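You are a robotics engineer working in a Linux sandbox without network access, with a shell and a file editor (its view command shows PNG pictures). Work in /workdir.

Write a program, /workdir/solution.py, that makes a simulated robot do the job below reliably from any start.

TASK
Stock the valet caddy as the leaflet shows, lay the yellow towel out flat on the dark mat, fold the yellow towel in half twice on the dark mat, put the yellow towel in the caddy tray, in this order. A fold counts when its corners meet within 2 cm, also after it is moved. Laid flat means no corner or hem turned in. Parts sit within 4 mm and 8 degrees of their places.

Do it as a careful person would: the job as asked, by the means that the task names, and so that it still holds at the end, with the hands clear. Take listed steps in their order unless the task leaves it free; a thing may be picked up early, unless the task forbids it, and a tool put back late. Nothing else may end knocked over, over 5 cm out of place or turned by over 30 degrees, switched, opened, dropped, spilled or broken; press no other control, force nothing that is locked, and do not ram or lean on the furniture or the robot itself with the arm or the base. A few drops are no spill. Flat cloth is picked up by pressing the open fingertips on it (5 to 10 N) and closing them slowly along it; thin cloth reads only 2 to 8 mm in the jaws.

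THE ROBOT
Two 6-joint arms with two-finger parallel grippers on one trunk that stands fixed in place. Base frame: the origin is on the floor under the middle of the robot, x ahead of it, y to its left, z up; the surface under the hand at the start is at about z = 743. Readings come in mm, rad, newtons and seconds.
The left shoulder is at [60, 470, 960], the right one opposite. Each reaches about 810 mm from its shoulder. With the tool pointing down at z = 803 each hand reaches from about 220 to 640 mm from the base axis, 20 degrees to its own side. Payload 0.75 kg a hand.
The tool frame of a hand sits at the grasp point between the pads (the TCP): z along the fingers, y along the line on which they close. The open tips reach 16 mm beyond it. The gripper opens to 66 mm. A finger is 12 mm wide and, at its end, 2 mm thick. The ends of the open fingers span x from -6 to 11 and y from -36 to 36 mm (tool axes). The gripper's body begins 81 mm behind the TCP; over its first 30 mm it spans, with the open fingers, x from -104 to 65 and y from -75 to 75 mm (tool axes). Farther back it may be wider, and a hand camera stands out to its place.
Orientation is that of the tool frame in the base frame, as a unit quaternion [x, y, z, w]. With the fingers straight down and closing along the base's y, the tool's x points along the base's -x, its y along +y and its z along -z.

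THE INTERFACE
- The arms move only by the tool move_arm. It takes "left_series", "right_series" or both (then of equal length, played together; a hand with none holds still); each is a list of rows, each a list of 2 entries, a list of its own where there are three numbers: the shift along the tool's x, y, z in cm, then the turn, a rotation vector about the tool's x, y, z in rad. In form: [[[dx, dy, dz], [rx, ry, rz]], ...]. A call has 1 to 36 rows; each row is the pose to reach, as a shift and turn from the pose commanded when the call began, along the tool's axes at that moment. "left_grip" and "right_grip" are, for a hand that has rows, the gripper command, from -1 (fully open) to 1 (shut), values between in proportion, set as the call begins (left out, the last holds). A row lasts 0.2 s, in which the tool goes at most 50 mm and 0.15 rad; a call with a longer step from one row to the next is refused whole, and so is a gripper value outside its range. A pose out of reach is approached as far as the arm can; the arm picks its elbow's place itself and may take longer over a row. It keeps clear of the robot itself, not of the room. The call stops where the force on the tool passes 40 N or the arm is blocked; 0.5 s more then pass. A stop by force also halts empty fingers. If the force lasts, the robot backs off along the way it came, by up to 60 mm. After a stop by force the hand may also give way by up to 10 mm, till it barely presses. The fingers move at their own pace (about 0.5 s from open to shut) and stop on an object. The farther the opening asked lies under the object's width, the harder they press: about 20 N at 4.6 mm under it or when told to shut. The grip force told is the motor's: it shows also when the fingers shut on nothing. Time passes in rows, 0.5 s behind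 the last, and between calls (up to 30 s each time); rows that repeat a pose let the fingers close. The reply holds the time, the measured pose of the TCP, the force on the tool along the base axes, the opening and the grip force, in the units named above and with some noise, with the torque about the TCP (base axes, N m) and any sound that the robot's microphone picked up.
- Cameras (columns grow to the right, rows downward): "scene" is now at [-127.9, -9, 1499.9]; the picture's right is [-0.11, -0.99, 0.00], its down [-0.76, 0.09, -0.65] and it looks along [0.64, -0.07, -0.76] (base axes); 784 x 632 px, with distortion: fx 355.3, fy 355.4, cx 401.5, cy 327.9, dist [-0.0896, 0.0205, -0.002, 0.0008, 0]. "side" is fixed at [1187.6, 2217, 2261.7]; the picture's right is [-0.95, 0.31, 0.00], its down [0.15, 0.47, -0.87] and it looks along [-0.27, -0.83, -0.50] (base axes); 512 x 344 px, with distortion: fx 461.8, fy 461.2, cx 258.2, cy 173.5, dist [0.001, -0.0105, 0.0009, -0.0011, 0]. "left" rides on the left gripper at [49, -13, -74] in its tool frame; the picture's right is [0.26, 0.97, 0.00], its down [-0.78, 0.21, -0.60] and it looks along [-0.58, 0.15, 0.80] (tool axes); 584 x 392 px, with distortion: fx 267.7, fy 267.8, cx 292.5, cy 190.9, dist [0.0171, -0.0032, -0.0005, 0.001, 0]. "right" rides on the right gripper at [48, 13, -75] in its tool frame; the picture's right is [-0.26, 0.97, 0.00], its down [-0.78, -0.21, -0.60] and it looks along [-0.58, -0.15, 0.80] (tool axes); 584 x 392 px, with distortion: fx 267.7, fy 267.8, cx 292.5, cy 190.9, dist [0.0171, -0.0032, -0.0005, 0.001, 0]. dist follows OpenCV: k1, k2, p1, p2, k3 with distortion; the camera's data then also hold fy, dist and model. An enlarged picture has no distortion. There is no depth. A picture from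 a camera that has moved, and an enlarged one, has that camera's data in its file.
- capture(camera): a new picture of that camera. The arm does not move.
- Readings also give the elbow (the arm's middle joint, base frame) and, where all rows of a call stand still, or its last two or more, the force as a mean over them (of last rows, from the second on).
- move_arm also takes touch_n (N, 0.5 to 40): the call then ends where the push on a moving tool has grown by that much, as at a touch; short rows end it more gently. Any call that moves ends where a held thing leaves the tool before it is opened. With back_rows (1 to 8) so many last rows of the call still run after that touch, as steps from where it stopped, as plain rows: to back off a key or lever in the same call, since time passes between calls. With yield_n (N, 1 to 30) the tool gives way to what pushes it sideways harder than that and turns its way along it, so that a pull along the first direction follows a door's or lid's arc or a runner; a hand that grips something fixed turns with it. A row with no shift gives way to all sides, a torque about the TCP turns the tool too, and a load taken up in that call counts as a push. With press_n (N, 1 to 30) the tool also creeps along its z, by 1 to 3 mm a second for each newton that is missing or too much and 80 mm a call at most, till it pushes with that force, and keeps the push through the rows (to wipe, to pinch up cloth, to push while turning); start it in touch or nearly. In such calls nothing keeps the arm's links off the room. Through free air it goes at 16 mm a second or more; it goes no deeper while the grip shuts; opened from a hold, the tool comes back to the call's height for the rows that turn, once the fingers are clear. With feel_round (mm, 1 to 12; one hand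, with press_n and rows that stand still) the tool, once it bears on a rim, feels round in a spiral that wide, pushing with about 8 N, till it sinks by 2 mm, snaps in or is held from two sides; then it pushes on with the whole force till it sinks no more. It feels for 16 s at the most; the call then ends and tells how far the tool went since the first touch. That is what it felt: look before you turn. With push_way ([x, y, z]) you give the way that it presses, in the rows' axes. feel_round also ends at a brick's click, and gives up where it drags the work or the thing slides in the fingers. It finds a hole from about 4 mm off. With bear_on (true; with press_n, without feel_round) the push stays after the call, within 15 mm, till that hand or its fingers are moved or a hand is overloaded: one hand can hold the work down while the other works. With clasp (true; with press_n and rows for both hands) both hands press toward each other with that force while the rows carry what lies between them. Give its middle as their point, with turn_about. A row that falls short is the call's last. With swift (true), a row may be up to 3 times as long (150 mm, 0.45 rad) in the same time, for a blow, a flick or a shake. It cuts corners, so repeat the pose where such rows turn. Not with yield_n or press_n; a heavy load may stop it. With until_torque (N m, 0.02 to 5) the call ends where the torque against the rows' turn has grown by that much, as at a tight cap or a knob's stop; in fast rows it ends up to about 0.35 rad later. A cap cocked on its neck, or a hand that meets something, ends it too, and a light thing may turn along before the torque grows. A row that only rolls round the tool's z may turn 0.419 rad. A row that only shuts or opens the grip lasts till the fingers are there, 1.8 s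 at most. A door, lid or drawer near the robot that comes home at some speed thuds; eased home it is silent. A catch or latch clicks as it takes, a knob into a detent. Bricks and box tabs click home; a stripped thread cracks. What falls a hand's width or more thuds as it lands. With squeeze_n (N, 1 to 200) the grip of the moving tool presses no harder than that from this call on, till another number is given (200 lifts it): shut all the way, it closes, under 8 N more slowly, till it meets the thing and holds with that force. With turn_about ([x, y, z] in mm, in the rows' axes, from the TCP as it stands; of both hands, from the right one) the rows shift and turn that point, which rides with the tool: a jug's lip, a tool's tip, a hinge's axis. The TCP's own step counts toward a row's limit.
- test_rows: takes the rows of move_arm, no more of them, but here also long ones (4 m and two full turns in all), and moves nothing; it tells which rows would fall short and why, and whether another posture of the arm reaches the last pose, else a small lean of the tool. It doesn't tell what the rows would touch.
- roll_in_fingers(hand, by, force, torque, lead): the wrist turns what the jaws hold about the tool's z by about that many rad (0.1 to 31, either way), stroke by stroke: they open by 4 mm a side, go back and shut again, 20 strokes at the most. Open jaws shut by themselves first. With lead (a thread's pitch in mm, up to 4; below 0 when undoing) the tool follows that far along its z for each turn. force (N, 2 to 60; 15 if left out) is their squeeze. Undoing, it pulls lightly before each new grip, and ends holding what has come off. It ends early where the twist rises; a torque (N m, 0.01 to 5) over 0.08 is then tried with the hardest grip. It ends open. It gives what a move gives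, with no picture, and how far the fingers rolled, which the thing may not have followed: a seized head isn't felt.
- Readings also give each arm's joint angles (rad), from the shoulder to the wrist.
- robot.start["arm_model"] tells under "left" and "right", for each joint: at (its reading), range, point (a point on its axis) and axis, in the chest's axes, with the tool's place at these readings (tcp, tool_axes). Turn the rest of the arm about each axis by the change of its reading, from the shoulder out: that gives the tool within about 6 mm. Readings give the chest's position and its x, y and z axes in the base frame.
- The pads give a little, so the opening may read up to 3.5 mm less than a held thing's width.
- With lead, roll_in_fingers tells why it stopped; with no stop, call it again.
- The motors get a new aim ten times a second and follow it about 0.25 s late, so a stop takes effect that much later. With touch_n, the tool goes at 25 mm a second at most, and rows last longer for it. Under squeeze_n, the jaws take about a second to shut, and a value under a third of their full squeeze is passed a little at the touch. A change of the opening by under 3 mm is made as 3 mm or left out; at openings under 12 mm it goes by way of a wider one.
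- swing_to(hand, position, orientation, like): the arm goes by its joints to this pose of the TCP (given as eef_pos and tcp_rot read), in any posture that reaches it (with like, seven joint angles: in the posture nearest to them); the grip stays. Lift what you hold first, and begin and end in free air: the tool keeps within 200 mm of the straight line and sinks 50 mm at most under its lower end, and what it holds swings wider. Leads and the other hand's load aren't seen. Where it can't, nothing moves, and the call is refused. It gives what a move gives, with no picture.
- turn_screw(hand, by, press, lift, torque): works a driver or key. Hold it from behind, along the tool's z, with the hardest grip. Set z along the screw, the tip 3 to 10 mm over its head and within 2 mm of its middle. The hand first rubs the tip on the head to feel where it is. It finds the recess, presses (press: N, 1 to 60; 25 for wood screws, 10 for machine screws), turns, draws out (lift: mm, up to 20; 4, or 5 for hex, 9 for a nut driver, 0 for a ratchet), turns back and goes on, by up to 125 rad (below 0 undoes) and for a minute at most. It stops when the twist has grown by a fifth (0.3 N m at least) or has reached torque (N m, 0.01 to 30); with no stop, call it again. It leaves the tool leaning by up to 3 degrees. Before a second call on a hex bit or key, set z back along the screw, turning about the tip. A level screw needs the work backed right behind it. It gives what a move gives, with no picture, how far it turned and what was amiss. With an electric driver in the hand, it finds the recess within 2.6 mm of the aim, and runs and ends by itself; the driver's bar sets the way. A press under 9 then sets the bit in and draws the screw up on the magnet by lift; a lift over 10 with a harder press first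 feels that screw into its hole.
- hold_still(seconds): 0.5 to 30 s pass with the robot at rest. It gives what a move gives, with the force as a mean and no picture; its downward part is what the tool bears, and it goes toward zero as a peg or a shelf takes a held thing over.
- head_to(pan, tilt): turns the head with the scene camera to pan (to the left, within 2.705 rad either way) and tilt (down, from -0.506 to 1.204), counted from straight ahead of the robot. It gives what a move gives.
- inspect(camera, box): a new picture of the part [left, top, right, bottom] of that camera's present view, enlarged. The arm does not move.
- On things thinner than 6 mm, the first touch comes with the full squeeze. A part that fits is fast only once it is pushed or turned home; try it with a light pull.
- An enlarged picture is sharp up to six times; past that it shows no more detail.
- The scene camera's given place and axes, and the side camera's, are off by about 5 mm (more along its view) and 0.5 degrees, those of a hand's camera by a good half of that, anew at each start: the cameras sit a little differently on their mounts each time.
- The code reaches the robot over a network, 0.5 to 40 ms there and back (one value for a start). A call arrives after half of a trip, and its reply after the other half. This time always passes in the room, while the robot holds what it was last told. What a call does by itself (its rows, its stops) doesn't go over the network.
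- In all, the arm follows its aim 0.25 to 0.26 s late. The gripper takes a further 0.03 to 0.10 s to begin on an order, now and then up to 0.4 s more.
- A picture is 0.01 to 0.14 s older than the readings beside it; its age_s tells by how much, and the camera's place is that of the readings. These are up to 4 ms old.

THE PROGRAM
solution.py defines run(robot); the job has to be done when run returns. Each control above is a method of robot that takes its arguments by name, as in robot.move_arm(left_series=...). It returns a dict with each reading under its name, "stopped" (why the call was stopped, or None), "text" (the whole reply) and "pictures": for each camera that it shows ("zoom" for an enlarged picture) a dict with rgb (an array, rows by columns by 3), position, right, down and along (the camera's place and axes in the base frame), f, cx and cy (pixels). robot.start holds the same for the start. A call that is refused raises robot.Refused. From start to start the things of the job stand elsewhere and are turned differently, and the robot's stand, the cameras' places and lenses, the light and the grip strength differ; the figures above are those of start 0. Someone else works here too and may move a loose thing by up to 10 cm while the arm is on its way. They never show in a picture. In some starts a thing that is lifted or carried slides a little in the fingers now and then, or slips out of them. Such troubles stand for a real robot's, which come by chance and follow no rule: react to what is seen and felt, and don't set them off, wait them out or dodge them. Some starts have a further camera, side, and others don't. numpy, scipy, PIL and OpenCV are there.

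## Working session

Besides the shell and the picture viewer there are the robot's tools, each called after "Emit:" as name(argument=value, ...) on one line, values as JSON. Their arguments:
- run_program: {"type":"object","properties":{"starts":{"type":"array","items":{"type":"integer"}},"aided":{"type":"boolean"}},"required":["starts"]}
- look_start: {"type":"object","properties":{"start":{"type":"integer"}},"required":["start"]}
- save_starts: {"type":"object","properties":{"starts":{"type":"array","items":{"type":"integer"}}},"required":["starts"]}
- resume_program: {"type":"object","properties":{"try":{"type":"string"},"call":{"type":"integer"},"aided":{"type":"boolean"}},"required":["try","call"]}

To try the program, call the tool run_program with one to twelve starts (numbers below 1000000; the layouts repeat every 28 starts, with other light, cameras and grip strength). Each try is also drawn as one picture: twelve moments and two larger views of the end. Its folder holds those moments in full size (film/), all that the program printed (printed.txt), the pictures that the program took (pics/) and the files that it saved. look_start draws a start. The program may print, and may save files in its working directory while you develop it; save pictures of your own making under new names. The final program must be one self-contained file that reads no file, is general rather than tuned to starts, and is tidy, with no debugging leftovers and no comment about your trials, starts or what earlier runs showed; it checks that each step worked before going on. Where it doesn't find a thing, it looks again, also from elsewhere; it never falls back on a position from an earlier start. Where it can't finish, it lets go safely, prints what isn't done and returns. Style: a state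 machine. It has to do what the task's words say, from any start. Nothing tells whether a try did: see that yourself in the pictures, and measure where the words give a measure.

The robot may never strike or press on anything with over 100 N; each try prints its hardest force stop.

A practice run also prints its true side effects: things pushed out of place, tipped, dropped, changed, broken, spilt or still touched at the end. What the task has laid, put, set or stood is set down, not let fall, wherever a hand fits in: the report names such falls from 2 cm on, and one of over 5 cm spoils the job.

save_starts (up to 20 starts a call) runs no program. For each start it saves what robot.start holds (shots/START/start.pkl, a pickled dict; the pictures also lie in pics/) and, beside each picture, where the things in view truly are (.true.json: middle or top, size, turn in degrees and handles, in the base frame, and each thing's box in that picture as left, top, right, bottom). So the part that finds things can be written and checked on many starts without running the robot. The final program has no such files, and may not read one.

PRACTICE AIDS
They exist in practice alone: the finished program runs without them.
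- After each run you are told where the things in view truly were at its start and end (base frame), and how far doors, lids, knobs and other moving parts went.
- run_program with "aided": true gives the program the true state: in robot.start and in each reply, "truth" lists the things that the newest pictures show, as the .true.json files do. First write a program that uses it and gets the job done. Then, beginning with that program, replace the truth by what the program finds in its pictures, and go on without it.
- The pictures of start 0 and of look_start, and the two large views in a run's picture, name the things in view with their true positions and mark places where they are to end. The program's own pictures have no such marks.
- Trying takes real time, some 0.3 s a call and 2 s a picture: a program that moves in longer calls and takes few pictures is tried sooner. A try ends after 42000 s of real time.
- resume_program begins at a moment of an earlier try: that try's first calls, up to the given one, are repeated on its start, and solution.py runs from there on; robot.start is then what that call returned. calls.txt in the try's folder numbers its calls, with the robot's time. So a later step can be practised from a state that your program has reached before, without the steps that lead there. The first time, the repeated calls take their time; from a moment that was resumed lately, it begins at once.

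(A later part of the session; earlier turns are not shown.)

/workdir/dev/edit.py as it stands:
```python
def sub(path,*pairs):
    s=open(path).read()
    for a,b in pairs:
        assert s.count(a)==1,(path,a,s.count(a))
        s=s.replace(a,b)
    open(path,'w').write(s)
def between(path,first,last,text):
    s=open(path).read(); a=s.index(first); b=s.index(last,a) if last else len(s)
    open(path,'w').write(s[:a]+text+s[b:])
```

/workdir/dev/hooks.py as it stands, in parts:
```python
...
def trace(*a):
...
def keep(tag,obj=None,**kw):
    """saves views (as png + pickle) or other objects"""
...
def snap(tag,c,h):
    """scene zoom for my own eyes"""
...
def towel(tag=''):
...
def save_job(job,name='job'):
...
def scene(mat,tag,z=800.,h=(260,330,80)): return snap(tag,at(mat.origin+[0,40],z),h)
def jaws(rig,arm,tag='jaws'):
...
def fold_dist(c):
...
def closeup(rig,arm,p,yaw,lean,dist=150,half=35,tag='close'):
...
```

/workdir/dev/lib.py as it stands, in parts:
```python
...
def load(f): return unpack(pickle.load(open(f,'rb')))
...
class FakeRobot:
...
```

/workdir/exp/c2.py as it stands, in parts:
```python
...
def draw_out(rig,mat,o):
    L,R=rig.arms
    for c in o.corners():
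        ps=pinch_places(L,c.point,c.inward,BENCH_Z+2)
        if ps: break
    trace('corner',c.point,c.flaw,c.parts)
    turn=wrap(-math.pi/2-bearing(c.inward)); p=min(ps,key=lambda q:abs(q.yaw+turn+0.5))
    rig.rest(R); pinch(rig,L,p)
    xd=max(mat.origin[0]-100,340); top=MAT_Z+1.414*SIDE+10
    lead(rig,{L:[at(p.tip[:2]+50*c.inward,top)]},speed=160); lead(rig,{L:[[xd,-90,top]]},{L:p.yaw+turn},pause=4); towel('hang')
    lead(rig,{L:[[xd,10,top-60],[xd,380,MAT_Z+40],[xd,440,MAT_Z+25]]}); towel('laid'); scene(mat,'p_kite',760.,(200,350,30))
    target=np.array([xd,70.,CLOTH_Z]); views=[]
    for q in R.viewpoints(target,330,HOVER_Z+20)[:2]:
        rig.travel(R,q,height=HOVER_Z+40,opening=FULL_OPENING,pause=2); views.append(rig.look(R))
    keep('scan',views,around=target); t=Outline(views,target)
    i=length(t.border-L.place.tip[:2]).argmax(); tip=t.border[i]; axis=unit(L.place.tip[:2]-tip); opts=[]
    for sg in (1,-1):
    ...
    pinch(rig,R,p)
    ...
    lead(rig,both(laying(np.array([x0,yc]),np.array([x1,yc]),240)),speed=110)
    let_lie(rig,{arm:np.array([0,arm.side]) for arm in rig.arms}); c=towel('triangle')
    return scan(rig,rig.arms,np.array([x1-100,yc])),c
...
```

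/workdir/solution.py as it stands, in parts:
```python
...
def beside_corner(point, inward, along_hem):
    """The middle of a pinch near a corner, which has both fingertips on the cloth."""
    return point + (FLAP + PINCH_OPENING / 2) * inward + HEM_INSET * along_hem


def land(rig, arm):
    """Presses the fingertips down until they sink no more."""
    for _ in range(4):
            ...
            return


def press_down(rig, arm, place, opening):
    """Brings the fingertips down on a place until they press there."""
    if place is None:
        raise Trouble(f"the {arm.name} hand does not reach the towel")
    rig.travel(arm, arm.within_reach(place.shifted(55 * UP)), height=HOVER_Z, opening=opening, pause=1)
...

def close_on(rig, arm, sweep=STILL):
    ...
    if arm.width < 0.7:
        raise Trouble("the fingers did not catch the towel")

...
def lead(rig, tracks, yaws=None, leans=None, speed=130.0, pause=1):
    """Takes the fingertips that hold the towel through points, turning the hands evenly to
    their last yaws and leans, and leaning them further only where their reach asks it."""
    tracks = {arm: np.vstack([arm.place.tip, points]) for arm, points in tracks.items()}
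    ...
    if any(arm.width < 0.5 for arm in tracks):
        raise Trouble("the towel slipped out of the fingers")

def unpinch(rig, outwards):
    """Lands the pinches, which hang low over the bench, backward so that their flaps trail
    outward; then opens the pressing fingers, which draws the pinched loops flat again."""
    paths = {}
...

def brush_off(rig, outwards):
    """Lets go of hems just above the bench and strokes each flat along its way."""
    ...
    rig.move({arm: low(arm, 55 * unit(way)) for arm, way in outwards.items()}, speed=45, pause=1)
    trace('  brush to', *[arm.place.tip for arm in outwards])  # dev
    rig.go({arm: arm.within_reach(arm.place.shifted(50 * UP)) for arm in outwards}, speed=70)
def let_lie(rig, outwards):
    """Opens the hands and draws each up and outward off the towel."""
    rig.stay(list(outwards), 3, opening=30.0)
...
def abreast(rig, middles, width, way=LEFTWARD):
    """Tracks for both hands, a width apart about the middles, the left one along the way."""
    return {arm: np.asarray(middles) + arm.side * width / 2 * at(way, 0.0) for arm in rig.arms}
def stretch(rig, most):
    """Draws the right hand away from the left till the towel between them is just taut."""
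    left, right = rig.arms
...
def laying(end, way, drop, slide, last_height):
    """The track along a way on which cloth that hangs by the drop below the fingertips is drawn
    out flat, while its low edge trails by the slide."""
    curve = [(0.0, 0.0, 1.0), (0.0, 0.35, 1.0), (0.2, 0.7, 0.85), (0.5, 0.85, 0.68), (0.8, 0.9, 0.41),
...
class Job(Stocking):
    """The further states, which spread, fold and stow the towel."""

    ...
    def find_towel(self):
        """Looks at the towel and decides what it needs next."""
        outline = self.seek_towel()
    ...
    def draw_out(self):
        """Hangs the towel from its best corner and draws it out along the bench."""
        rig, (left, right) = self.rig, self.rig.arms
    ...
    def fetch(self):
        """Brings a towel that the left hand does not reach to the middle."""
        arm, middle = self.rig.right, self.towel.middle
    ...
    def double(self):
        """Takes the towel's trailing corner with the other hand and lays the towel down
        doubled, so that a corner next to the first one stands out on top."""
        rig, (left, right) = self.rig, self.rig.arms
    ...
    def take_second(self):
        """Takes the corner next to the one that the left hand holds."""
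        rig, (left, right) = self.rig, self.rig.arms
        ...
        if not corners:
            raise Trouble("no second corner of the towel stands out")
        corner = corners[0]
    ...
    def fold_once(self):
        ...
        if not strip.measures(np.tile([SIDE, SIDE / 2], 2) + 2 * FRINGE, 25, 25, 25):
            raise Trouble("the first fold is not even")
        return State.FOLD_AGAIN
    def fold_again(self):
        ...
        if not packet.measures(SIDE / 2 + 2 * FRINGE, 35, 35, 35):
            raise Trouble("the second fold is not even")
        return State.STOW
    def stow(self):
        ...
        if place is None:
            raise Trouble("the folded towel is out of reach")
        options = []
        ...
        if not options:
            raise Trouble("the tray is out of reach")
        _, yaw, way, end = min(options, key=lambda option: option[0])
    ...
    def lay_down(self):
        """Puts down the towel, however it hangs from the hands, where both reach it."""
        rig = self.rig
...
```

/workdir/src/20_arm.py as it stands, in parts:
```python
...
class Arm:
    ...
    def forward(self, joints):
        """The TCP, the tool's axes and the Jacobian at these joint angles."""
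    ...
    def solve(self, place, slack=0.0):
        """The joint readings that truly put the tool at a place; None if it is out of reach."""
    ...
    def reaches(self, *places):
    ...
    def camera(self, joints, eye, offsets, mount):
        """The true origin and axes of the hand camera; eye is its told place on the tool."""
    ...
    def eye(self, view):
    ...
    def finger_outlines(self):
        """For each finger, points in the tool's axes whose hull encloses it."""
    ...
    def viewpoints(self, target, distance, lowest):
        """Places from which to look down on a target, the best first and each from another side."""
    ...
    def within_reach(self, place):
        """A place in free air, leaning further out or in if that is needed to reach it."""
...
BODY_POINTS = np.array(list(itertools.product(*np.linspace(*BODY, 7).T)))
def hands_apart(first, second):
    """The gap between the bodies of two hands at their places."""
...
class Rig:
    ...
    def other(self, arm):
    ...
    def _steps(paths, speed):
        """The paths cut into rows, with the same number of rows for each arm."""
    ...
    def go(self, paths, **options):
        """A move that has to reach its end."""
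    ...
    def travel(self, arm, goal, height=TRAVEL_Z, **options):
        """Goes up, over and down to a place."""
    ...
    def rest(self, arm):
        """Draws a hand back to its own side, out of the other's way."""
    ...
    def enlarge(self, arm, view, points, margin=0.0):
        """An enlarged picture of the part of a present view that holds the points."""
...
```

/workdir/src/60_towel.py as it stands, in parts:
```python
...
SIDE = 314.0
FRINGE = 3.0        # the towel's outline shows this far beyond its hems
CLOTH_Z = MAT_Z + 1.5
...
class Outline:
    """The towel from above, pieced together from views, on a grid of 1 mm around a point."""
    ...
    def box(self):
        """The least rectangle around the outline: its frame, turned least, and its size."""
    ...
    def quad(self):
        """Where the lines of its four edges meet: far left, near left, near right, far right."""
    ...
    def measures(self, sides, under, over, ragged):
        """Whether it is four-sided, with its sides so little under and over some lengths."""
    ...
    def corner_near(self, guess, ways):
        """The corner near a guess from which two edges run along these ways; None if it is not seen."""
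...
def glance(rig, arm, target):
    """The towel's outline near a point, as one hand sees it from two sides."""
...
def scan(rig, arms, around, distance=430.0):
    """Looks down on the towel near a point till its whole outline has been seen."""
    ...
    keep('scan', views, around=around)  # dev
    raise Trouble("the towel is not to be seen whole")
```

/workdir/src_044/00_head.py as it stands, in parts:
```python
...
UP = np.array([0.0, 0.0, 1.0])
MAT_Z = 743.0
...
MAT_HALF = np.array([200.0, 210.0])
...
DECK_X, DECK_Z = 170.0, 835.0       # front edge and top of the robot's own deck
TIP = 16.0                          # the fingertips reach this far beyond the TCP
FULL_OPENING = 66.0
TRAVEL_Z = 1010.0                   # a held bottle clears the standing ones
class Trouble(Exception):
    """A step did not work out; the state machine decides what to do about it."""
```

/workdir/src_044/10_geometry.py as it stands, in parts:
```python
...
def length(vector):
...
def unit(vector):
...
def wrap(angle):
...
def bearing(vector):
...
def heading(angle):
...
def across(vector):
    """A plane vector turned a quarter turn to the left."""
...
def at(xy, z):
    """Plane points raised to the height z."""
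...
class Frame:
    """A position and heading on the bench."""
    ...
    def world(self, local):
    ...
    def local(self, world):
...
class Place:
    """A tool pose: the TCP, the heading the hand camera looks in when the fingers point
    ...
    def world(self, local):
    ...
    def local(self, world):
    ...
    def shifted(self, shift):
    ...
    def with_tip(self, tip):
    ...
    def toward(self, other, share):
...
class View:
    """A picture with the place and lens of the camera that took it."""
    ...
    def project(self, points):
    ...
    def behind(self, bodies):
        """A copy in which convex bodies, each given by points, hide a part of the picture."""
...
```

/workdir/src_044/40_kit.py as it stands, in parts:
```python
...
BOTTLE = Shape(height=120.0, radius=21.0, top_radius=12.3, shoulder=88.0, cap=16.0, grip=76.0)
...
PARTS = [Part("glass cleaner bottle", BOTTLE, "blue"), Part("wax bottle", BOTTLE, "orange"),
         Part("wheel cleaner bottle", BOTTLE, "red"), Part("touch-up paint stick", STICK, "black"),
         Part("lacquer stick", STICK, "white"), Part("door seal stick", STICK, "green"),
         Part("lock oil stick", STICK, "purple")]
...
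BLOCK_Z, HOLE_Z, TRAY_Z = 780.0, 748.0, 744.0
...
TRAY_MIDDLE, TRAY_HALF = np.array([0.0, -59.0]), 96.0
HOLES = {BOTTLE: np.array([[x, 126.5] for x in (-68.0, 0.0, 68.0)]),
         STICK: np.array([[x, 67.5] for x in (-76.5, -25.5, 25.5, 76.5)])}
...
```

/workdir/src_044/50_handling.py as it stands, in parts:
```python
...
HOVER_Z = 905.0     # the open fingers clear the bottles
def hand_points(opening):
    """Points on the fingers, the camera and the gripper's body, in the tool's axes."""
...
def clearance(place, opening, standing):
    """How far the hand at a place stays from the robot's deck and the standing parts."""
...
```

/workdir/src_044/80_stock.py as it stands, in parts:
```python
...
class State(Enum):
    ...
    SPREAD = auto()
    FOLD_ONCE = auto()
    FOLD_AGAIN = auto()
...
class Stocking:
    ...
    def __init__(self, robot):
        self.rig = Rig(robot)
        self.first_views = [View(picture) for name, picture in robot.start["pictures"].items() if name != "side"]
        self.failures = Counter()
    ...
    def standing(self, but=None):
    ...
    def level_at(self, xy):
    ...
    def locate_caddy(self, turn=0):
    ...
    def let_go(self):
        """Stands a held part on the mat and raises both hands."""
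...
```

```bash
cd /workdir && cat > src/70_cloth.py <<'EOF'
# ---------------------------------------------------------------- handling the towel

PINCH_OPENING = 44.0
FLAP = 16.0             # the cloth that a pinch leaves beyond its outer fingertip
HEM_GRASP = 27.0        # so much of a hem stands up between the fingers that have scooped it
HEM_INSET = 28.0        # and so far from its corner
LAYER = 2.0             # the cloth's thickness
PRESS = 6.0             # newtons
STILL = np.zeros(2)
AHEAD, LEFTWARD = np.eye(2)


def pinch_place(arm, middle, way, level, yaw, tilt=0.0, stroke=STILL):
    """The place, with a yaw near the one given, at which the fingertips close along about a way
    on a point, and from which they can make a stroke; the hand leans along its heading by the
    tilt, or more. None if out of reach."""
    tip = at(middle, level)
    azimuth = arm.azimuth(tip)
    yaws = azimuth + wrap(bearing(way) + np.array([0.5, -0.5]) * math.pi - azimuth)
    for square in sorted(yaws, key=lambda other: abs(other - yaw)):
        outward = np.sign(math.cos(square - azimuth))
        for askew, lean in itertools.product((0.0, 0.15, -0.15, 0.3, -0.3), np.arange(tilt, 0.76, 0.05)):
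            place = Place(tip, square + askew, outward * lean * heading(square + askew)).with_tip(tip)
            if arm.reaches(place, place.shifted(at(stroke, 0.0)), place.shifted(at(6 * heading(azimuth), 25.0))):
                return place
    return None


def beside_corner(point, inward, along_hem):
    """The middle of a pinch near a corner, which has both fingertips on the cloth."""
    return point + (FLAP + PINCH_OPENING / 2) * inward + HEM_INSET * along_hem


def land(rig, arm):
    """Presses the fingertips down until they sink no more."""
    for _ in range(4):
        before = arm.place.tip[2]
        rig.press({arm: STILL}, PRESS, rows=6)
        trace('  pressed', arm.place.tip, arm.force)  # dev
        if arm.force[2] > 5 and (arm.place.tip[2] > before - 0.7 or arm.place.tip[2] < CLOTH_Z + 1):
            return


def press_down(rig, arm, place, opening):
    """Brings the fingertips down on a place until they press there."""
    if place is None:
        raise Trouble(f"the {arm.name} hand does not reach the towel")
    rig.travel(arm, arm.within_reach(place.shifted(55 * UP)), height=HOVER_Z, opening=opening, pause=1)
    rig.go({arm: place.shifted(32 * UP)}, speed=60, pause=2)
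    for height in (20, 10, 3):
        if arm.place.tip[2] > place.tip[2] + height + 3:
            rig.move({arm: arm.place.with_tip(place.tip + height * UP)}, speed=40, pause=2)
        trace('  down', arm.place.tip - place.tip, (arm.place.lean - place.lean) * 1000)  # dev
    land(rig, arm)


def close_on(rig, arm, sweep=STILL):
    """Closes the pressing fingertips along the cloth and eases off; returns where they closed."""
    rig.press({arm: sweep}, PRESS, rows=7, opening=0.0, squeeze_n=16)
    trace('  pinched', arm.place.tip, arm.width)  # dev
    rig.go({arm: arm.place.shifted(10 * UP)}, speed=50)
    jaws(rig, arm)  # dev
    if arm.width < 0.7:
        raise Trouble("the fingers did not catch the towel")


def pinch(rig, arm, place, opening=PINCH_OPENING):
    press_down(rig, arm, place, opening)
    close_on(rig, arm)


def scoop(rig, arm, place, inward):
    """Holds the cloth down with one fingertip while the other sweeps its edge up against it;
    returns the point that was held down."""
    press_down(rig, arm, place, PINCH_OPENING)
    closing = across(heading(place.yaw))
    sweep = arm.width / 2 * closing * np.sign(closing @ inward)
    held = arm.place.tip[:2] + sweep
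    close_on(rig, arm, sweep)
    return held


def lift_off(rig, arms):
    rig.go({arm: arm.within_reach(arm.place.shifted(50 * UP)) for arm in arms}, speed=70)


def smooth(rig, arm, corner, outward, level):
    """Strokes a corner flat: one fingertip holds the cloth down while the other slides out over it."""
    stroke = FULL_OPENING / 2 * outward
    place = pinch_place(arm, corner - FULL_OPENING * outward, outward, level, arm.azimuth(corner), stroke=stroke)
    if place is None:
        raise Trouble(f"the {arm.name} hand does not reach the towel's corner")
    press_down(rig, arm, replace(place, lean=place.lean + 0.05 * outward).with_tip(place.tip), 0.0)
    for opening in np.linspace(0, FULL_OPENING, 6)[1:]:
        rig.press({arm: stroke / 5}, PRESS, rows=3, opening=opening)
        trace('  smooth', arm.place.tip - at(corner, 0.0), arm.width, arm.force)  # dev
    lift_off(rig, [arm])


def lead(rig, tracks, yaws=None, leans=None, speed=130.0, pause=1):
    """Takes the fingertips that hold the towel through points, turning the hands evenly to
    their last yaws and leans, and leaning them further only where their reach asks it."""
    tracks = {arm: np.vstack([arm.place.tip, points]) for arm, points in tracks.items()}
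    legs = np.max([length(np.diff(points, axis=0)) for points in tracks.values()], 0) + 1e-3
    marks = np.r_[0, np.cumsum(legs)]
    stops = np.concatenate([np.linspace(a, b, math.ceil((b - a) / (0.2 * speed)) + 1)[1:]
                            for a, b in zip(marks, marks[1:])])
    paths = {}
    for arm, points in tracks.items():
        start = arm.place
        end = replace(start, yaw=(yaws or {}).get(arm, start.yaw), lean=(leans or {}).get(arm, STILL))
        paths[arm] = []
        for stop in stops:
            tip = np.array([np.interp(stop, marks, column) for column in points.T])
            paths[arm].append(arm.within_reach(start.toward(end, stop / marks[-1]).with_tip(tip)).with_tip(tip))
    rig.go(paths, speed=1.5 * speed, pause=pause)
    if any(arm.width < 0.5 for arm in tracks):
        raise Trouble("the towel slipped out of the fingers")


def unpinch(rig, outwards):
    """Lands the pinches, which hang low over the bench, backward so that their flaps trail
    outward; then opens the pressing fingers, which draws the pinched loops flat again."""
    paths = {}
    for arm, way in outwards.items():
        here = arm.place
        spot = here.tip[:2] - FLAP * way
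        place = pinch_place(arm, spot, across(heading(here.yaw)), CLOTH_Z + 6, here.yaw)
        paths[arm] = place if place and abs(place.yaw - here.yaw) < 1 else here.with_tip(at(spot, CLOTH_Z + 6))
    rig.go(paths, speed=50, pause=1)
    for arm in outwards:
        land(rig, arm)
    rig.press({arm: PINCH_OPENING * way for arm, way in outwards.items()}, PRESS, rows=9, opening=PINCH_OPENING + 10)
    lift_off(rig, outwards)


def brush_off(rig, outwards):
    """Lets go of hems just above what they are to lie on and strokes each over along its way."""
    def onward(arm, shift):
        for share in (1.0, 0.8, 0.6, 0.4):
            tip = arm.place.tip + at(share * shift, 0.0)
            with suppress(Trouble):
                return arm.within_reach(arm.place.with_tip(tip)).with_tip(tip)
        return arm.place

    rig.stay(list(outwards), 3, opening=14.0)
    rig.move({arm: onward(arm, 35 * way) for arm, way in outwards.items()}, speed=45, pause=1)
    trace('  brush to', *[arm.place.tip for arm in outwards])  # dev
    lift_off(rig, outwards)


def let_lie(rig, outwards):
    """Opens the hands and draws each up and outward off the towel."""
    rig.stay(list(outwards), 3, opening=30.0)
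    rig.go({arm: arm.within_reach(arm.place.shifted(at(20 * way, 45.0))) for arm, way in outwards.items()}, speed=60)


def span(rig):
    return float(length(rig.left.place.tip - rig.right.place.tip))


def between_hands(rig):
    return (rig.left.place.tip[:2] + rig.right.place.tip[:2]) / 2


def abreast(rig, middles, width, way=LEFTWARD):
    """Tracks for both hands, a width apart about the middles, the left one along the way."""
    return {arm: np.asarray(middles) + arm.side * width / 2 * at(way, 0.0) for arm in rig.arms}


def stretch(rig, most):
    """Draws the right hand away from the left till the towel between them is just taut."""
    left, right = rig.arms
    way, pulls = unit(right.place.tip - left.place.tip), []
    while span(rig) < most:
        rig.go({right: right.within_reach(right.place.shifted(8 * way))}, speed=40, pause=1)
        pulls.append((left.force - right.force) @ way / 2)
        trace('  stretch', span(rig), pulls[-1])  # dev
        if pulls[-1] > min(pulls) + 3.0:
            break
    return span(rig) - 6


def laying(end, way, drop, slide, last_height):
    """The track along a way on which cloth that hangs by the drop below the fingertips is drawn
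    out flat, while its low edge trails by the slide."""
    curve = [(0.0, 0.0, 1.0), (0.0, 0.35, 1.0), (0.2, 0.7, 0.85), (0.5, 0.85, 0.68), (0.8, 0.9, 0.41),
             (0.94, 0.95, 0.21), (1.0, 1.0, 0.0)]
    track = np.array([at(end - ((1 - a) * drop + (1 - b) * slide) * way, MAT_Z + max(c * drop, last_height))
                      for a, b, c in curve])
    track[0, 2] += 35
    return track


EOF
cat > src/90_towel_job.py <<'EOF'
EASY_REACH = np.array([400.0, 0.0])         # both hands reach all of a towel that lies here
STRIP_FAR_X = 462.0                         # the far edge of the towel folded once


class Job(Stocking):
    """The further states, which spread, fold and stow the towel."""

    def __init__(self, robot):
        super().__init__(robot)
        self.towel = None       # its outline as last seen
        self.left_at = None     # where it was last put down
        self.pinches = {}       # for each hand, the place at which to take a corner
        self.turns = {}         # for each hand that holds a corner, the yaw at which to lay it
        self.smoothed = False

    @property
    def own_arm(self):
        """The arm on whose side the mat lies."""
        return self.rig.left if self.mat.origin[1] > 15 else self.rig.right

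    @property
    def towel_spot(self):
        """The middle of the towel as it is to lie: on the mat, with a side hem that both hands reach."""
        play = MAT_HALF - SIDE / 2 - 16
        return np.clip([450.0, 65.0 * self.own_arm.side], self.mat.origin - play, self.mat.origin + play)

    def on_mat(self, outline):
        return bool(np.all(np.abs(self.mat.local(outline.border)) < MAT_HALF + FRINGE))

    def seek_towel(self):
        spots = [self.left_at] * (self.left_at is not None) + list(self.mat.world([[100, 370], [0, 0], [0, -400]]))
        for spot in spots:
            self.towel = scan(self.rig, self.rig.arms, spot, 430 if self.towel else 330)
            if len(self.towel.border):
                self.left_at = self.towel.middle
                return self.towel
        raise Trouble("the towel is not to be seen")

    def find_towel(self):
        """Looks at the towel and decides what it needs next."""
        outline, whole = self.seek_towel(), SIDE + 2 * FRINGE
        towel('scan')  # dev
        if self.on_mat(outline) and abs(outline.box()[0].yaw) < 0.2 and outline.measures(whole, 35, 15, 45):
            if not self.smoothed and (VARIANT(self) % 2 or not outline.measures(whole, 14, 12, 11)):
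                return State.SMOOTH
            if outline.measures(whole, 22, 15, 20) and length(outline.middle - self.towel_spot) < 30:
                return State.FOLD_ONCE
            if self.visits[State.SPREAD] >= 2: return State.FOLD_ONCE  # dev
        return State.TAKE_CORNERS if self.plan_pinches() else State.DRAW_OUT

    def corner_pinch(self, arm, corner, inward, along, turn, laid_yaw):
        """The place at which to pinch near a corner, so that the hand has about the laid yaw
        once it has made a turn."""
        middle = beside_corner(corner, inward, along)
        return pinch_place(arm, middle, inward, self.level_at(middle) + 1.5, laid_yaw - turn)

    def plan_pinches(self):
        """Looks for the two corners of a hem that faces the robot."""
        corners = [corner for corner in self.towel.corners() if corner.flaw < 3.5]
        for pair in itertools.permutations(corners, 2):
            hem = pair[0].point - pair[1].point
            if not (SIDE - 40 < length(hem) < SIDE + 20 and unit(hem)[1] > 0.7):
                continue
            self.pinches = {}
            for arm, corner in zip(self.rig.arms, pair):
                along, inward = sorted(corner.ways, key=lambda way: arm.side * way @ hem)
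                turn = -bearing(inward)
                place = self.corner_pinch(arm, corner.point, inward, along, turn, -arm.side * math.pi / 2)
                if place and abs(turn) < 1.0:
                    self.pinches[arm], self.turns[arm] = place, place.yaw + turn
            if len(self.pinches) == 2:
                return True
        return False

    def take_corners(self):
        for arm in self.rig.arms:
            self.rig.rest(arm)
        for arm in self.rig.arms:
            pinch(self.rig, arm, self.pinches[arm])
        return State.SPREAD

    def draw_out(self):
        """Hangs the towel from its best corner and draws it out along the bench."""
        rig, (left, right) = self.rig, self.rig.arms
        for corner in self.towel.corners():
            along, inward = sorted(corner.ways, key=lambda way: way @ across(corner.inward))
            turn = wrap(-math.pi / 4 - bearing(inward))
            place = self.corner_pinch(left, corner.point, inward, along, turn, -0.7 * math.pi)
            if place:
                break
        else:
            return self.fetch()
        trace('corner', corner.point, corner.flaw, corner.parts, corner.runs, place.yaw, turn)  # dev
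        rig.rest(right)
        pinch(rig, left, place)
        drop = math.sqrt(2) * SIDE - 40
        start = np.array([max(self.mat.origin[0] - 120, 325), max(self.mat.origin[1] - 170, -160)])
        yaw = min(place.yaw + turn + 2 * math.pi * np.arange(-1, 2), key=lambda yaw: abs(yaw + 0.7))
        lead(rig, {left: [at(place.tip[:2] + 50 * corner.inward, MAT_Z + drop + 25)]}, speed=160)
        lead(rig, {left: [at(start, MAT_Z + drop + 25)]}, {left: yaw}, pause=4)
        lead(rig, {left: [[start[0], y, MAT_Z + z] for y, z in ((start[1] + 100, drop - 40), (290, 50), (350, 25))]})
        towel('kite')  # dev
        return State.DOUBLE

    def fetch(self):
        """Brings a towel that the left hand does not reach to the middle."""
        arm, middle = self.rig.right, self.towel.middle
        self.rig.rest(self.rig.left)
        way = across(heading(arm.azimuth(middle)))
        pinch(self.rig, arm, pinch_place(arm, middle, way, CLOTH_Z + 15, arm.azimuth(middle)))
        self.lay_down()
        return State.FIND_TOWEL

    def double(self):
        """Takes the towel's trailing corner with the other hand and lays the towel down
        doubled, so that a corner next to the first one stands out on top."""
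        rig, (left, right) = self.rig, self.rig.arms
        held = left.place.tip[:2]
        outline = glance(rig, right, held - 1.15 * SIDE * LEFTWARD)
        tip = outline.border[length(outline.border - held).argmax()]
        near = outline.border[length(outline.border - tip) < 80]
        inward = unit(unit(near - tip).sum(0))
        middle = tip + 56 * inward - 13 * across(inward)
        trace('tip', tip, length(tip - held), inward, [(c.point, c.flaw, c.runs) for c in outline.corners()[:1]])  # dev
        pinch(rig, right, pinch_place(right, middle, inward, self.level_at(middle) + 1.5, 0.0))
        drop, width = 0.72 * SIDE, span(rig) - 2
        end = np.array([DECK_X + drop + 125, max(self.mat.origin[1] + 55, -90)])
        track = laying(end, AHEAD, drop, 70.0, 24.0)
        lifted = at(between_hands(rig) - 50 * LEFTWARD, track[0, 2])
        lead(rig, abreast(rig, [lifted, track[0] + [45, 10, 0]], width), {right: 0.0})
        width = stretch(rig, 355.0)
        lead(rig, abreast(rig, track[:1], width), pause=3)
        towel('hang1')  # dev
        lead(rig, abreast(rig, track[1:], width), speed=110)
        unpinch(rig, {right: -LEFTWARD})
        towel('triangle')  # dev
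        return State.TAKE_SECOND

    def take_second(self):
        """Takes the corner next to the one that the left hand holds."""
        rig, (left, right) = self.rig, self.rig.arms
        held = left.place.tip[:2]
        outline = glance(rig, right, held - [0.65 * SIDE, 0.65 * SIDE])
        corners = [corner for corner in outline.corners() if 0.72 < length(corner.point - held) / SIDE < 1.06]
        trace('second', [(c.point, c.flaw, c.runs, length(c.point - held)) for c in corners[:2]])  # dev
        if not corners:
            raise Trouble("no second corner of the towel stands out")
        corner = corners[0]
        along, inward = sorted(corner.ways, key=lambda way: -way @ (held - corner.point))
        turn = -bearing(inward)
        place = self.corner_pinch(right, corner.point, inward, along, turn, math.pi / 2)
        pinch(rig, right, place)
        self.turns = {left: left.place.yaw + math.pi / 4, right: place.yaw + turn}
        return State.SPREAD

    def spread(self):
        """Lifts the towel by the corners of a hem and lays it out flat."""
        rig, middle = self.rig, self.towel_spot
        track = laying(middle - (SIDE / 2 - 54) * AHEAD, -AHEAD, SIDE - 60, 60.0, 22.0)
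        track[:, 0] = track[:, 0].clip(None, min(self.mat.origin[0] + MAT_HALF[0] + 5, 645))
        top, width = track[0, 2], min(span(rig), SIDE - 2 * HEM_INSET - 20)
        way = unit((rig.left.place.tip - rig.right.place.tip)[:2])
        lead(rig, abreast(rig, [at(between_hands(rig) + 60 * AHEAD, top)], width, way))
        lead(rig, abreast(rig, [at(middle, top)], width), self.turns)
        width = stretch(rig, SIDE - HEM_INSET)
        lead(rig, abreast(rig, track[:1], width), pause=4)
        towel('hang2')  # dev
        lead(rig, abreast(rig, track[1:], width), speed=110)
        towel('laid2'); trace('span', span(rig), width)  # dev
        unpinch(rig, {arm: -AHEAD + 0.33 * arm.side * LEFTWARD for arm in rig.arms})
        self.left_at, self.smoothed = middle, False
        return State.FIND_TOWEL

    def smooth_corners(self, numbers, layers):
        """Strokes some of the corners of the towel's outline flat."""
        corners = self.towel.quad()
        for corner in corners[numbers]:
            outward = unit(np.sign(corner - corners.mean(0)))
            arm = self.rig.left if outward[1] > 0 else self.rig.right
            self.rig.rest(self.rig.other(arm))
            closeup(self.rig, arm, at(corner - 25 * outward, CLOTH_Z), 'rough')  # dev
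            smooth(self.rig, arm, corner, outward, MAT_Z + layers * LAYER)
            closeup(self.rig, arm, at(corner - 25 * outward, CLOTH_Z), 'smooth')  # dev

    def smooth(self):
        self.smoothed = True
        self.smooth_corners([1, 2], 1)
        return State.FIND_TOWEL

    def fold(self, holds, layers, hem_at):
        """Scoops a hem up near its corners, draws the towel back by it till the opposite hem
        lies at about a point, and lays the one on the other. Each hand's hold is the numbers
        of its corner and of the one this is to meet, and the hand's yaw and tilt."""
        rig, corners = self.rig, self.towel.quad()
        way = unit(sum(corners[onto] - corners[own] for own, onto, _, _ in holds.values()))
        grasp, inset = (HEM_GRASP, HEM_INSET - 3) if VARIANT(self) // 2 % 2 else (19.0, 22.0)  # dev
        trace('VARIANT', VARIANT(self), 'grasp', grasp, 'brush', VARIANT(self) // 4 % 2)  # dev
        held, alongs, offsets = {}, {}, {}
        for arm in rig.arms:
            rig.rest(arm)
        for arm, (own, _, yaw, tilt) in holds.items():
            alongs[arm] = along = across(way) * np.sign((corners.mean(0) - corners[own]) @ across(way))
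            corner = self.towel.corner_near(corners[own], [way, along])
            if corner is None:
                raise Trouble("a corner of the towel is not to be seen")
            middle = corner + (FRINGE + grasp - PINCH_OPENING / 2) * way + inset * along
            held[arm] = scoop(rig, arm, pinch_place(arm, middle, way, MAT_Z + layers * LAYER, yaw, tilt), way)
            offsets[arm] = (held[arm] - corner) @ along * along - (held[arm] - corner) @ way * way
            trace('  corner', corner, corners[own], 'held', held[arm])  # dev
        leans = {arm: holds[arm][3] * heading(arm.place.yaw) for arm in holds}
        crease = (hem_at - np.mean(list(held.values()), 0)) @ way - SIDE / 2

        def tracks(*points):
            return {arm: [at(held[arm] + alongs[arm] + shift * way, MAT_Z + z) for shift, z in points] for arm in holds}

        towel('scooped')  # dev
        lead(rig, tracks((crease / 2 + 15, 100), (crease, 200), (crease + 10, 118)), leans=leans, speed=90, pause=3)
        towel('drawn')  # dev
        goals = self.meeting_points(way, alongs, offsets)
        scene(self.mat, 'p_drawn', 800., (200, 220, 70))  # dev
        height = MAT_Z + 6 + 2 * layers * LAYER
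        lead(rig, {arm: [at(goal - 14 * way, height + 14), at(goal, height + 4)] for arm, goal in goals.items()},
             leans=leans, speed=70, pause=2)
        for _ in range(2):
            rig.go({arm: arm.place.with_tip(at(goal, height)) for arm, goal in goals.items()}, speed=30, pause=2)
            trace('  placed', *[arm.place.tip - at(goal, height) for arm, goal in goals.items()])  # dev
        towel('placed'); trace('tips', *[arm.place.tip for arm in holds], *[arm.place.lean for arm in holds])  # dev
        for arm in holds: jaws(rig, arm)  # dev
        (brush_off if VARIANT(self) // 4 % 2 else let_lie)(rig, {arm: way for arm in holds})
        self.left_at = np.mean(list(goals.values()), 0) - 50 * way
        self.seek_towel()
        trace('FOLD rough', fold_dist(towel('rough')))  # dev

    def meeting_points(self, way, alongs, offsets):
        """Where the hands that hold a hem up have to bring it, as their cameras show the other hem."""
        shifts = {}
        for arm, along in alongs.items():
            tip = arm.place.tip[:2]
            guess = tip + (SIDE / 2 - 10) * way - offsets[arm] @ along * along
            view = self.rig.look(arm)
            keep('meet', view, guess=guess)  # dev
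            corner = Outline([view], guess, 130).corner_near(guess, [-way, along])
            trace('  meet', arm.name, guess, corner)  # dev
            if corner is not None:
                shifts[arm] = corner + offsets[arm] - tip
        if not shifts:
            raise Trouble("the towel's other hem is not to be seen")
        mean = np.mean(list(shifts.values()), 0)
        return {arm: arm.place.tip[:2] + mean + (shifts.get(arm, mean) - mean) @ way * way for arm in alongs}

    def fold_once(self):
        """Lays the near hem on the far one."""
        left, right = self.rig.arms
        far_x = max(STRIP_FAR_X, self.mat.origin[0] - MAT_HALF[0] + SIDE / 2 + 20)
        self.fold({left: (1, 0, -math.pi / 2, 0.0), right: (2, 3, math.pi / 2, 0.0)}, 1, np.array([far_x, self.left_at[1]]))
        sides = np.tile([SIDE / 2, SIDE], 2) + 2 * FRINGE
        if not self.towel.measures(sides, 30, 30, 40):
            raise Trouble("the first fold is not even")
        self.smooth_corners([0, 3], 2)
        self.seek_towel().measures(sides, 25, 25, 25)
        trace('FOLD1', fold_dist(towel('fold1')))  # dev
        return State.FOLD_AGAIN

    @property
    def stack(self):
        """The number of the folded towel's corner at which its own four corners lie."""
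        return 0 if self.own_arm is self.rig.left else 3

    def fold_again(self):
        """Lays the end that both hands reach on the other one."""
        near, far = self.own_arm, self.rig.other(self.own_arm)
        beside = 1 if self.stack == 0 else 2
        end_y = -5.0 if near is self.rig.left else min(-52.0, self.mat.origin[1] + MAT_HALF[1] - SIDE / 2 - 16)
        self.fold({near: (3 - beside, beside, 0.0, 0.65), far: (3 - self.stack, self.stack, 0.0, 0.0)},
                  2, np.array([self.left_at[0], end_y]))
        if not self.towel.measures(SIDE / 2 + 2 * FRINGE, 35, 35, 40):
            raise Trouble("the second fold is not even")
        self.smooth_corners([self.stack], 4)
        self.seek_towel().measures(SIDE / 2 + 2 * FRINGE, 35, 35, 35)
        trace('FOLD2', fold_dist(towel('fold2')))  # dev
        return State.STOW

    def stow(self):
        """Takes the folded towel by its four corners and lays it into the tray."""
        rig, arm = self.rig, self.rig.right
        rig.rest(rig.left)
        self.locate_caddy()
        corners = self.towel.quad()
        frame = self.towel.box()[0]
        signs = -np.sign(frame.local(corners[self.stack]))
        ways = np.array([heading(frame.yaw), across(heading(frame.yaw))]) * signs[:, None]
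        corner, middle = self.towel.corner_near(corners[self.stack], ways), corners.mean(0)
        kind = [0, 1, 0, 2, 0][VARIANT(self) // 8 % 5]  # dev
        trace('VARIANT stow', kind)  # dev
        if kind == 0:
            inward = unit(ways.sum(0))
            held = corner + 23 * inward
            place = pinch_place(arm, held, across(inward), MAT_Z, arm.azimuth(held))
            drop, slide = math.sqrt(2) * SIDE / 2 - 23, 0.0
        else:
            inward = ways[0]
            held = corner + 34 * inward + (42 if kind == 1 else 78) * ways[1]
            place = pinch_place(arm, held - PINCH_OPENING / 2 * inward, inward, MAT_Z + 4, math.pi / 2)
            drop, slide = SIDE / 2 - 30, 60.0
        if place is None:
            raise Trouble("the folded towel is out of reach")
        options = []
        for quarters in range(-6, 7):
            laid = Frame(self.caddy.world(TRAY_MIDDLE), self.caddy.yaw + quarters * math.pi / 2)
            end, turn = laid.world(Frame(middle, frame.yaw).local(held)), laid.yaw - frame.yaw
            way = -heading(bearing(inward) + turn)
            last = Place(at(end, TRAY_Z + TIP + 10), place.yaw + turn)
            to_block = way @ across(heading(self.caddy.yaw))
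            if (-0.9 < to_block < 0.3 and arm.reaches(last, last.shifted(at(-drop * way, drop)))
                    and clearance(last, 30.0, self.standing()) > 0):
                options.append((abs(last.yaw - arm.azimuth(end)), last.yaw, way, end))
        if not options:
            raise Trouble("the tray is out of reach")
        _, yaw, way, end = min(options, key=lambda option: option[0])
        pinch(rig, arm, place, FULL_OPENING) if kind == 0 else scoop(rig, arm, place, inward)
        trace('FOLD held', fold_dist(towel('held3')))  # dev
        track = laying(end, way, drop, slide, 8.0)
        if kind: track[:3, 2] += [30, 32, 20]  # dev
        high = HOLE_Z + BOTTLE.height + drop + 20
        lead(rig, {arm: [at(held + 25 * inward, MAT_Z + 0.5 * drop), at(held + 0.4 * drop * inward, MAT_Z + drop),
                         at(held + 0.4 * drop * inward, high)]}, speed=90)
        trace('FOLD hung', fold_dist(towel('hang3'))); snap('p_hang3', arm.place.tip - 100 * UP, (120, 150, 120))  # dev
        lead(rig, {arm: [at(track[0], high)]}, {arm: yaw}, speed=100)
        lead(rig, {arm: track[:1]}, pause=3)
        snap('p_over', at(self.caddy.world(TRAY_MIDDLE), 830.0), (120, 120, 100))  # dev
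        lead(rig, {arm: track[1:]}, speed=70)
        trace('FOLD in', fold_dist(towel('in')))  # dev
        let_lie(rig, {arm: 0.3 * way})
        self.left_at = self.caddy.world(TRAY_MIDDLE)
        self.towel = scan(rig, [arm], self.left_at, 330)
        c = towel('tray'); trace('TRAY', self.caddy.local(c) - TRAY_MIDDLE, fold_dist(c)); self.towel.measures(SIDE / 2 + 2 * FRINGE, 35, 35, 35)  # dev
        rig.rest(arm)
        return State.DONE

    def lay_down(self):
        """Puts down the towel, however it hangs from the hands, where both reach it."""
        rig = self.rig
        holders = [arm for arm in rig.arms if 0.5 < arm.width < 12 and not arm.load]
        if not holders:
            return
        for arm in rig.arms:
            if arm not in holders:
                rig.rest(arm)
        width = min(span(rig), SIDE - 2 * HEM_INSET) * (len(holders) - 1)
        track = np.array([at(EASY_REACH + [100, 0], TRAVEL_Z + 60), at(EASY_REACH - [90, 0], MAT_Z + 15)])
        self.left_at = EASY_REACH
        lead(rig, {arm: [at(arm.place.tip, track[0, 2]), *abreast(rig, track, width)[arm]] for arm in holders})
        let_lie(rig, {arm: -AHEAD for arm in holders})


def VARIANT(job): return int(abs(job.rig.left.offsets[0]) * 1e7) % 40  # dev


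def run_job(job, state):
    job.visits = visits = Counter()
    while state is not State.DONE:
        try:
            trace('==', state.name)  # dev
            if job.caddy: save_job(job)  # dev
            visits[state] += 1  # dev
            if visits[State.FIND_TOWEL] > 6 or visits[State.FOLD_ONCE] > 1: return  # dev
            state = getattr(job, state.name.lower())()
        except Trouble as trouble:
            trace('TROUBLE', trouble)  # dev
            print(state.name, str(trouble)[:60])
            job.failures[state] += 1
            if sum(job.failures.values()) > 8 or state.value >= State.FOLD_ONCE.value:
                return
            if state.value >= State.FIND_TOWEL.value:
                job.lay_down()
                state = State.FIND_TOWEL
                continue
            job.let_go()
            if state in (State.HAND_OVER, State.SEAT_PART, State.CHECK_STOCK):
                state = State.FIND_CADDY
EOF
sed -i 's/^    FOLD_ONCE = auto()/    SMOOTH = auto()\n    FOLD_ONCE = auto()/' src/80_stock.py
python3 - <<'EOF'
import sys; sys.path.insert(0,'/workdir/dev')
from edit import *
between('/workdir/dev/hooks.py','def closeup(',None,'''def closeup(rig,arm,p,tag='close',half=45):
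    try:
        pl=arm.viewpoints(p,260,HOVER_Z-20)[0]; rig.travel(arm,pl,height=HOVER_Z,opening=FULL_OPENING,pause=2)
    except (Trouble,IndexError) as t: trace('no closeup',t); return
    v=rig.look(arm); P=np.array(p)+half*np.array([[1,1,0],[1,-1,0],[-1,1,0],[-1,-1,0],[0,0,.6]]); keep(tag,rig.enlarge(arm,v,P),p=p)
''')
EOF
cat > dev/mock.py <<'EOF'
"""kinematic dry run: reach, clearances and exceptions only"""
from lib import *
import lib
S0=start(0)
class MockRig(Rig):
    def __init__(s):
        super().__init__(FakeRobot(S0)); s.polys=[]; s.maxlean=0; s.taut=1e9; s.standing=[]; s.worst={}; s.state=''
        for a in s.arms: a.width=66.
        s.pic={a:S0['pictures'][a.name] for a in s.arms}; s.eyes={a:a.eye(View(s.pic[a])) for a in s.arms}
    def note(s,kind,v,info):
        k=(kind,s.state)
        if v<s.worst.get(k,(1e9,))[0]: s.worst[k]=(round(float(v)),info)
    def move(s,paths,speed=200.,opening=None,pause=0,**o):
        paths={a:p if isinstance(p,list) else [p] for a,p in paths.items()}
        ways=s._steps(paths,speed); now={a:a.place for a in s.arms}
        for ps in zip(*ways.values()):
            P={**now,**dict(zip(ways,ps))}; s.note('hands',hands_apart(*P.values()),[(np.round(p.tip).tolist(),round(p.yaw,2),np.round(p.lean,2).tolist()) for p in P.values()])
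        for a,steps in ways.items():
            if opening is not None: a.width=max(opening,2.5)
            pl=[a.solve(q,slack=0.1) for q in steps]
            if any(j is None for j in pl): raise Trouble(f'way out of {a.name} reach {[(np.round(q.tip),q.yaw,q.lean) for q,j in zip(steps,pl) if j is None][0]}')
            for q in steps:
                info=(a.name,np.round(q.tip).tolist(),round(q.yaw,2),np.round(q.lean,2).tolist())
                if q.point[2]<900:
                    P=q.world(np.vstack([hand_points(a.width),BODY_POINTS]))
                    s.note('deck',np.maximum(P[:,0]-DECK_X,P[:,2]-DECK_Z).min(),info)
                    if q.point[1]<-50: s.note('parts',min(np.maximum(length(P[:,:2]-f[:2])-r,P[:,2]-f[2]-h).min() for sh,f in s.standing for r,h in ((sh.radius,sh.height-sh.cap),(sh.top_radius,sh.height))),info)
            a.joints=pl[-1]; a.told_point,a.told_axes,_=a.forward(a.joints)
            s.maxlean=max(s.maxlean,*[length(q.lean) for q in steps])
        pull=max(0,span(s)-s.taut)*0.6; w=unit(s.right.place.tip-s.left.place.tip); s.left.force=pull*w; s.right.force=-pull*w
    def stay(s,arms,rows=1,opening=None,**o):
        for a in arms:
            if opening is not None: a.width=max(opening,2.5)
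    def press(s,shifts,force,rows,opening=None,**o):
        s.move({a:a.place.shifted(at(v,0.)) for a,v in shifts.items()},opening=opening)
        for a in shifts: a.force=np.array([0,0,9.])
    def wait(s,t): pass
    def allows(s,a,p): return True
    def look(s,a):
        v=View(s.pic[a]); v.origin,v.axes=a.camera(a.joints,s.eyes[a],a.offsets,a.mount); v.rgb=np.full_like(v.rgb,70)
        for P in s.polys:
            P=np.array(P,float); Q=np.vstack([np.linspace(p,q,20) for p,q in zip(P,np.roll(P,-1,0))])
            cv2.fillPoly(v.rgb,[(v.project(at(Q,CLOTH_Z)).clip(-3000,3000)*8).astype(np.int32)],(220,190,40),cv2.LINE_AA,3)
        return v.behind([a.place.world(o) for o in a.finger_outlines()])
LAYOUTS=pickle.load(open('/workdir/dev/layouts.pkl','rb'))
def make(n):
    mat,c,yaw=LAYOUTS[n]
    job=Job(FakeRobot(S0)); job.rig=MockRig(); job.mat=Frame(np.array(mat,float),0.); job.caddy=Frame(np.array(c),yaw)
    job.layout=dict(zip(PARTS,np.vstack(list(HOLES.values())))); job.seated=list(PARTS); job.rig.standing=job.standing(); job.visits=Counter()
    return job
EOF
cat > dev/dry2.py <<'EOF'
"""dry2.py [-v] [-f] layouts.. : kinematic dry run of the towel states (-f: from the flat towel on)"""
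from mock import *
import lib,traceback
g=vars(lib); nop=lambda *a,**k:None
g.update(towel=lambda *a:np.zeros((4,3)),scene=nop,jaws=nop,snap=nop,closeup=nop,fold_dist=nop,trace=lambda *a:print(*a) if '-v' in sys.argv else None)
def rect(c,w,h,a=0.): return Frame(np.array(c,float),a).world(np.array([[1,1],[-1,1],[-1,-1],[1,-1]])*[w/2,h/2])
let_lie0,brush0=let_lie,g.get('brush_off')
for n in [int(a) for a in sys.argv[1:] if a.isdigit()]:
    var=int(os.environ.get('VAR',1+2*(n%20))); g['VARIANT']=lambda j:var; off=np.array(eval(os.environ.get('OFF','0,0')),float)
    job=make(n); rig=job.rig; L,R=rig.arms; job.locate_caddy=lambda *a:rig.rest(R)
    mp=job.meeting_points
    def meet(way,alongs,offsets):
        h=between_hands(rig); w=span(rig)+50; e=h+150*way; a=bearing(way); rig.polys=[rect(e-80*way,160,w,a)]
        return mp(way,alongs,offsets)
    job.meeting_points=meet
    st=State.FIND_TOWEL; c=job.mat.world([110,370]); rig.polys=[c+np.array([[-160,0],[-60,-100],[80,-70],[80,70],[-60,100]])]; seq=[]
    if '-f' in sys.argv: rig.polys=[rect(job.towel_spot+off,320,320)]; job.left_at=job.towel_spot; job.towel=1
    g['let_lie']=let_lie0
    try:
        while st is not State.DONE and len(seq)<16:
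            rig.state=st.name
            if st is State.DOUBLE: h=L.place.tip[:2]; rig.polys=[h+np.array([[0,0],[-90,-310],[0,-400],[90,-310]])]; rig.taut=330
            if st is State.TAKE_SECOND: h=L.place.tip[:2]; rig.polys=[h+np.array([[0,0],[-215,-215],[0,-430]])]
            if st is State.SPREAD: rig.taut=258; rig.polys=[rect(job.towel_spot+off,320,320)]
            if st is State.STOW:
                def ll(r,o): r.polys=[rect(job.caddy.world(TRAY_MIDDLE),160,160,job.caddy.yaw)]; let_lie0(r,o)
                g['let_lie']=ll
            seq.append(st.name); st=getattr(job,st.name.lower())()
        print(n,LAYOUTS[n][0],var,'ok',len(seq),round(rig.maxlean,2))
    except Exception as e:
        tb=traceback.extract_tb(sys.exc_info()[2]); print(n,LAYOUTS[n][0],var,seq[-1],repr(e)[:150],[(f.name,f.lineno) for f in tb[1:4]])
    for k,v in rig.worst.items():
        if v[0]<{'hands':6,'deck':5,'parts':15}[k[0]]: print('    ',k,v)
    sys.stdout.flush()
EOF
cd dev; (time python3 dry2.py 3 5 18 19 > /tmp/a.txt &  python3 dry2.py 22 25 12 0 > /tmp/b.txt; wait); cat /tmp/a.txt /tmp/b.txt
```

```text
3 [385.0, -10.0] 7 ok 11 1.15
     ('hands', 'FOLD_AGAIN') (0, [([441.0, -11.0, 771.0], np.float64(-0.0), [0.09, -0.12]), ([333.0, -11.0, 771.0], np.float64(0.15), [0.64, 0.1])])
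     ('deck', 'FOLD_AGAIN') (2, ('right', [328.0, 107.0, 750.0], np.float64(0.15), [0.64, 0.1]))
5 [485.0, -160.0] 11 ok 11 1.25
     ('hands', 'FOLD_AGAIN') (0, [([441.0, -40.0, 807.0], np.float64(0.0), [0.16, -0.22]), ([329.0, -40.0, 807.0], np.float64(0.0), [0.65, 0.0])])
18 [435.0, -110.0] 37 ok 11 1.15
     ('hands', 'FOLD_AGAIN') (0, [([447.0, -30.0, 779.0], np.float64(-0.0), [0.15, -0.2]), ([332.0, -30.0, 779.0], np.float64(0.15), [0.64, 0.1])])
     ('deck', 'FOLD_AGAIN') (0, ('right', [325.0, 92.0, 750.0], np.float64(0.15), [0.64, 0.1]))
19 [435.0, -10.0] 39 ok 11 1.15
     ('hands', 'FOLD_AGAIN') (0, [([441.0, -12.0, 771.0], np.float64(-0.0), [0.09, -0.12]), ([333.0, -11.0, 771.0], np.float64(0.15), [0.64, 0.1])])
     ('deck', 'FOLD_AGAIN') (3, ('right', [329.0, 108.0, 750.0], np.float64(0.15), [0.64, 0.1]))
22 [385.0, 40.0] 5 ok 11 1.05
     ('hands', 'FOLD_AGAIN') (0, [([333.0, 12.0, 757.0], np.float64(-0.15), [0.64, -0.09]), ([447.0, 12.0, 757.0], np.float64(0.0), [0.13, 0.15])])
     ('deck', 'FOLD_AGAIN') (0, ('left', [326.0, -99.0, 750.0], np.float64(-0.15), [0.64, -0.09]))
25 [435.0, 40.0] 11 ok 11 1.05
12 [435.0, -60.0] 25 ok 11 1.15
     ('parts', 'FOLD_ONCE') (14, ('right', [443.0, -206.0, 762.0], np.float64(0.79), [0.04, -0.04]))
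     ('hands', 'FOLD_AGAIN') (0, [([447.0, -26.0, 766.0], np.float64(0.0), [0.15, -0.2]), ([333.0, -26.0, 766.0], np.float64(0.15), [0.64, 0.1])])
     ('deck', 'FOLD_AGAIN') (0, ('right', [325.0, 101.0, 750.0], np.float64(0.15), [0.64, 0.1]))
0 [485.0, -110.0] 1 ok 11 1.25
     ('hands', 'FOLD_AGAIN') (0, [([447.0, -31.0, 779.0], np.float64(-0.0), [0.15, -0.2]), ([332.0, -30.0, 779.0], np.float64(0.15), [0.64, 0.1])])
     ('deck', 'FOLD_AGAIN') (0, ('right', [325.0, 93.0, 750.0], np.float64(0.15), [0.64, 0.1]))
real	0m35.286s
user	0m32.778s
sys	0m2.200s
```

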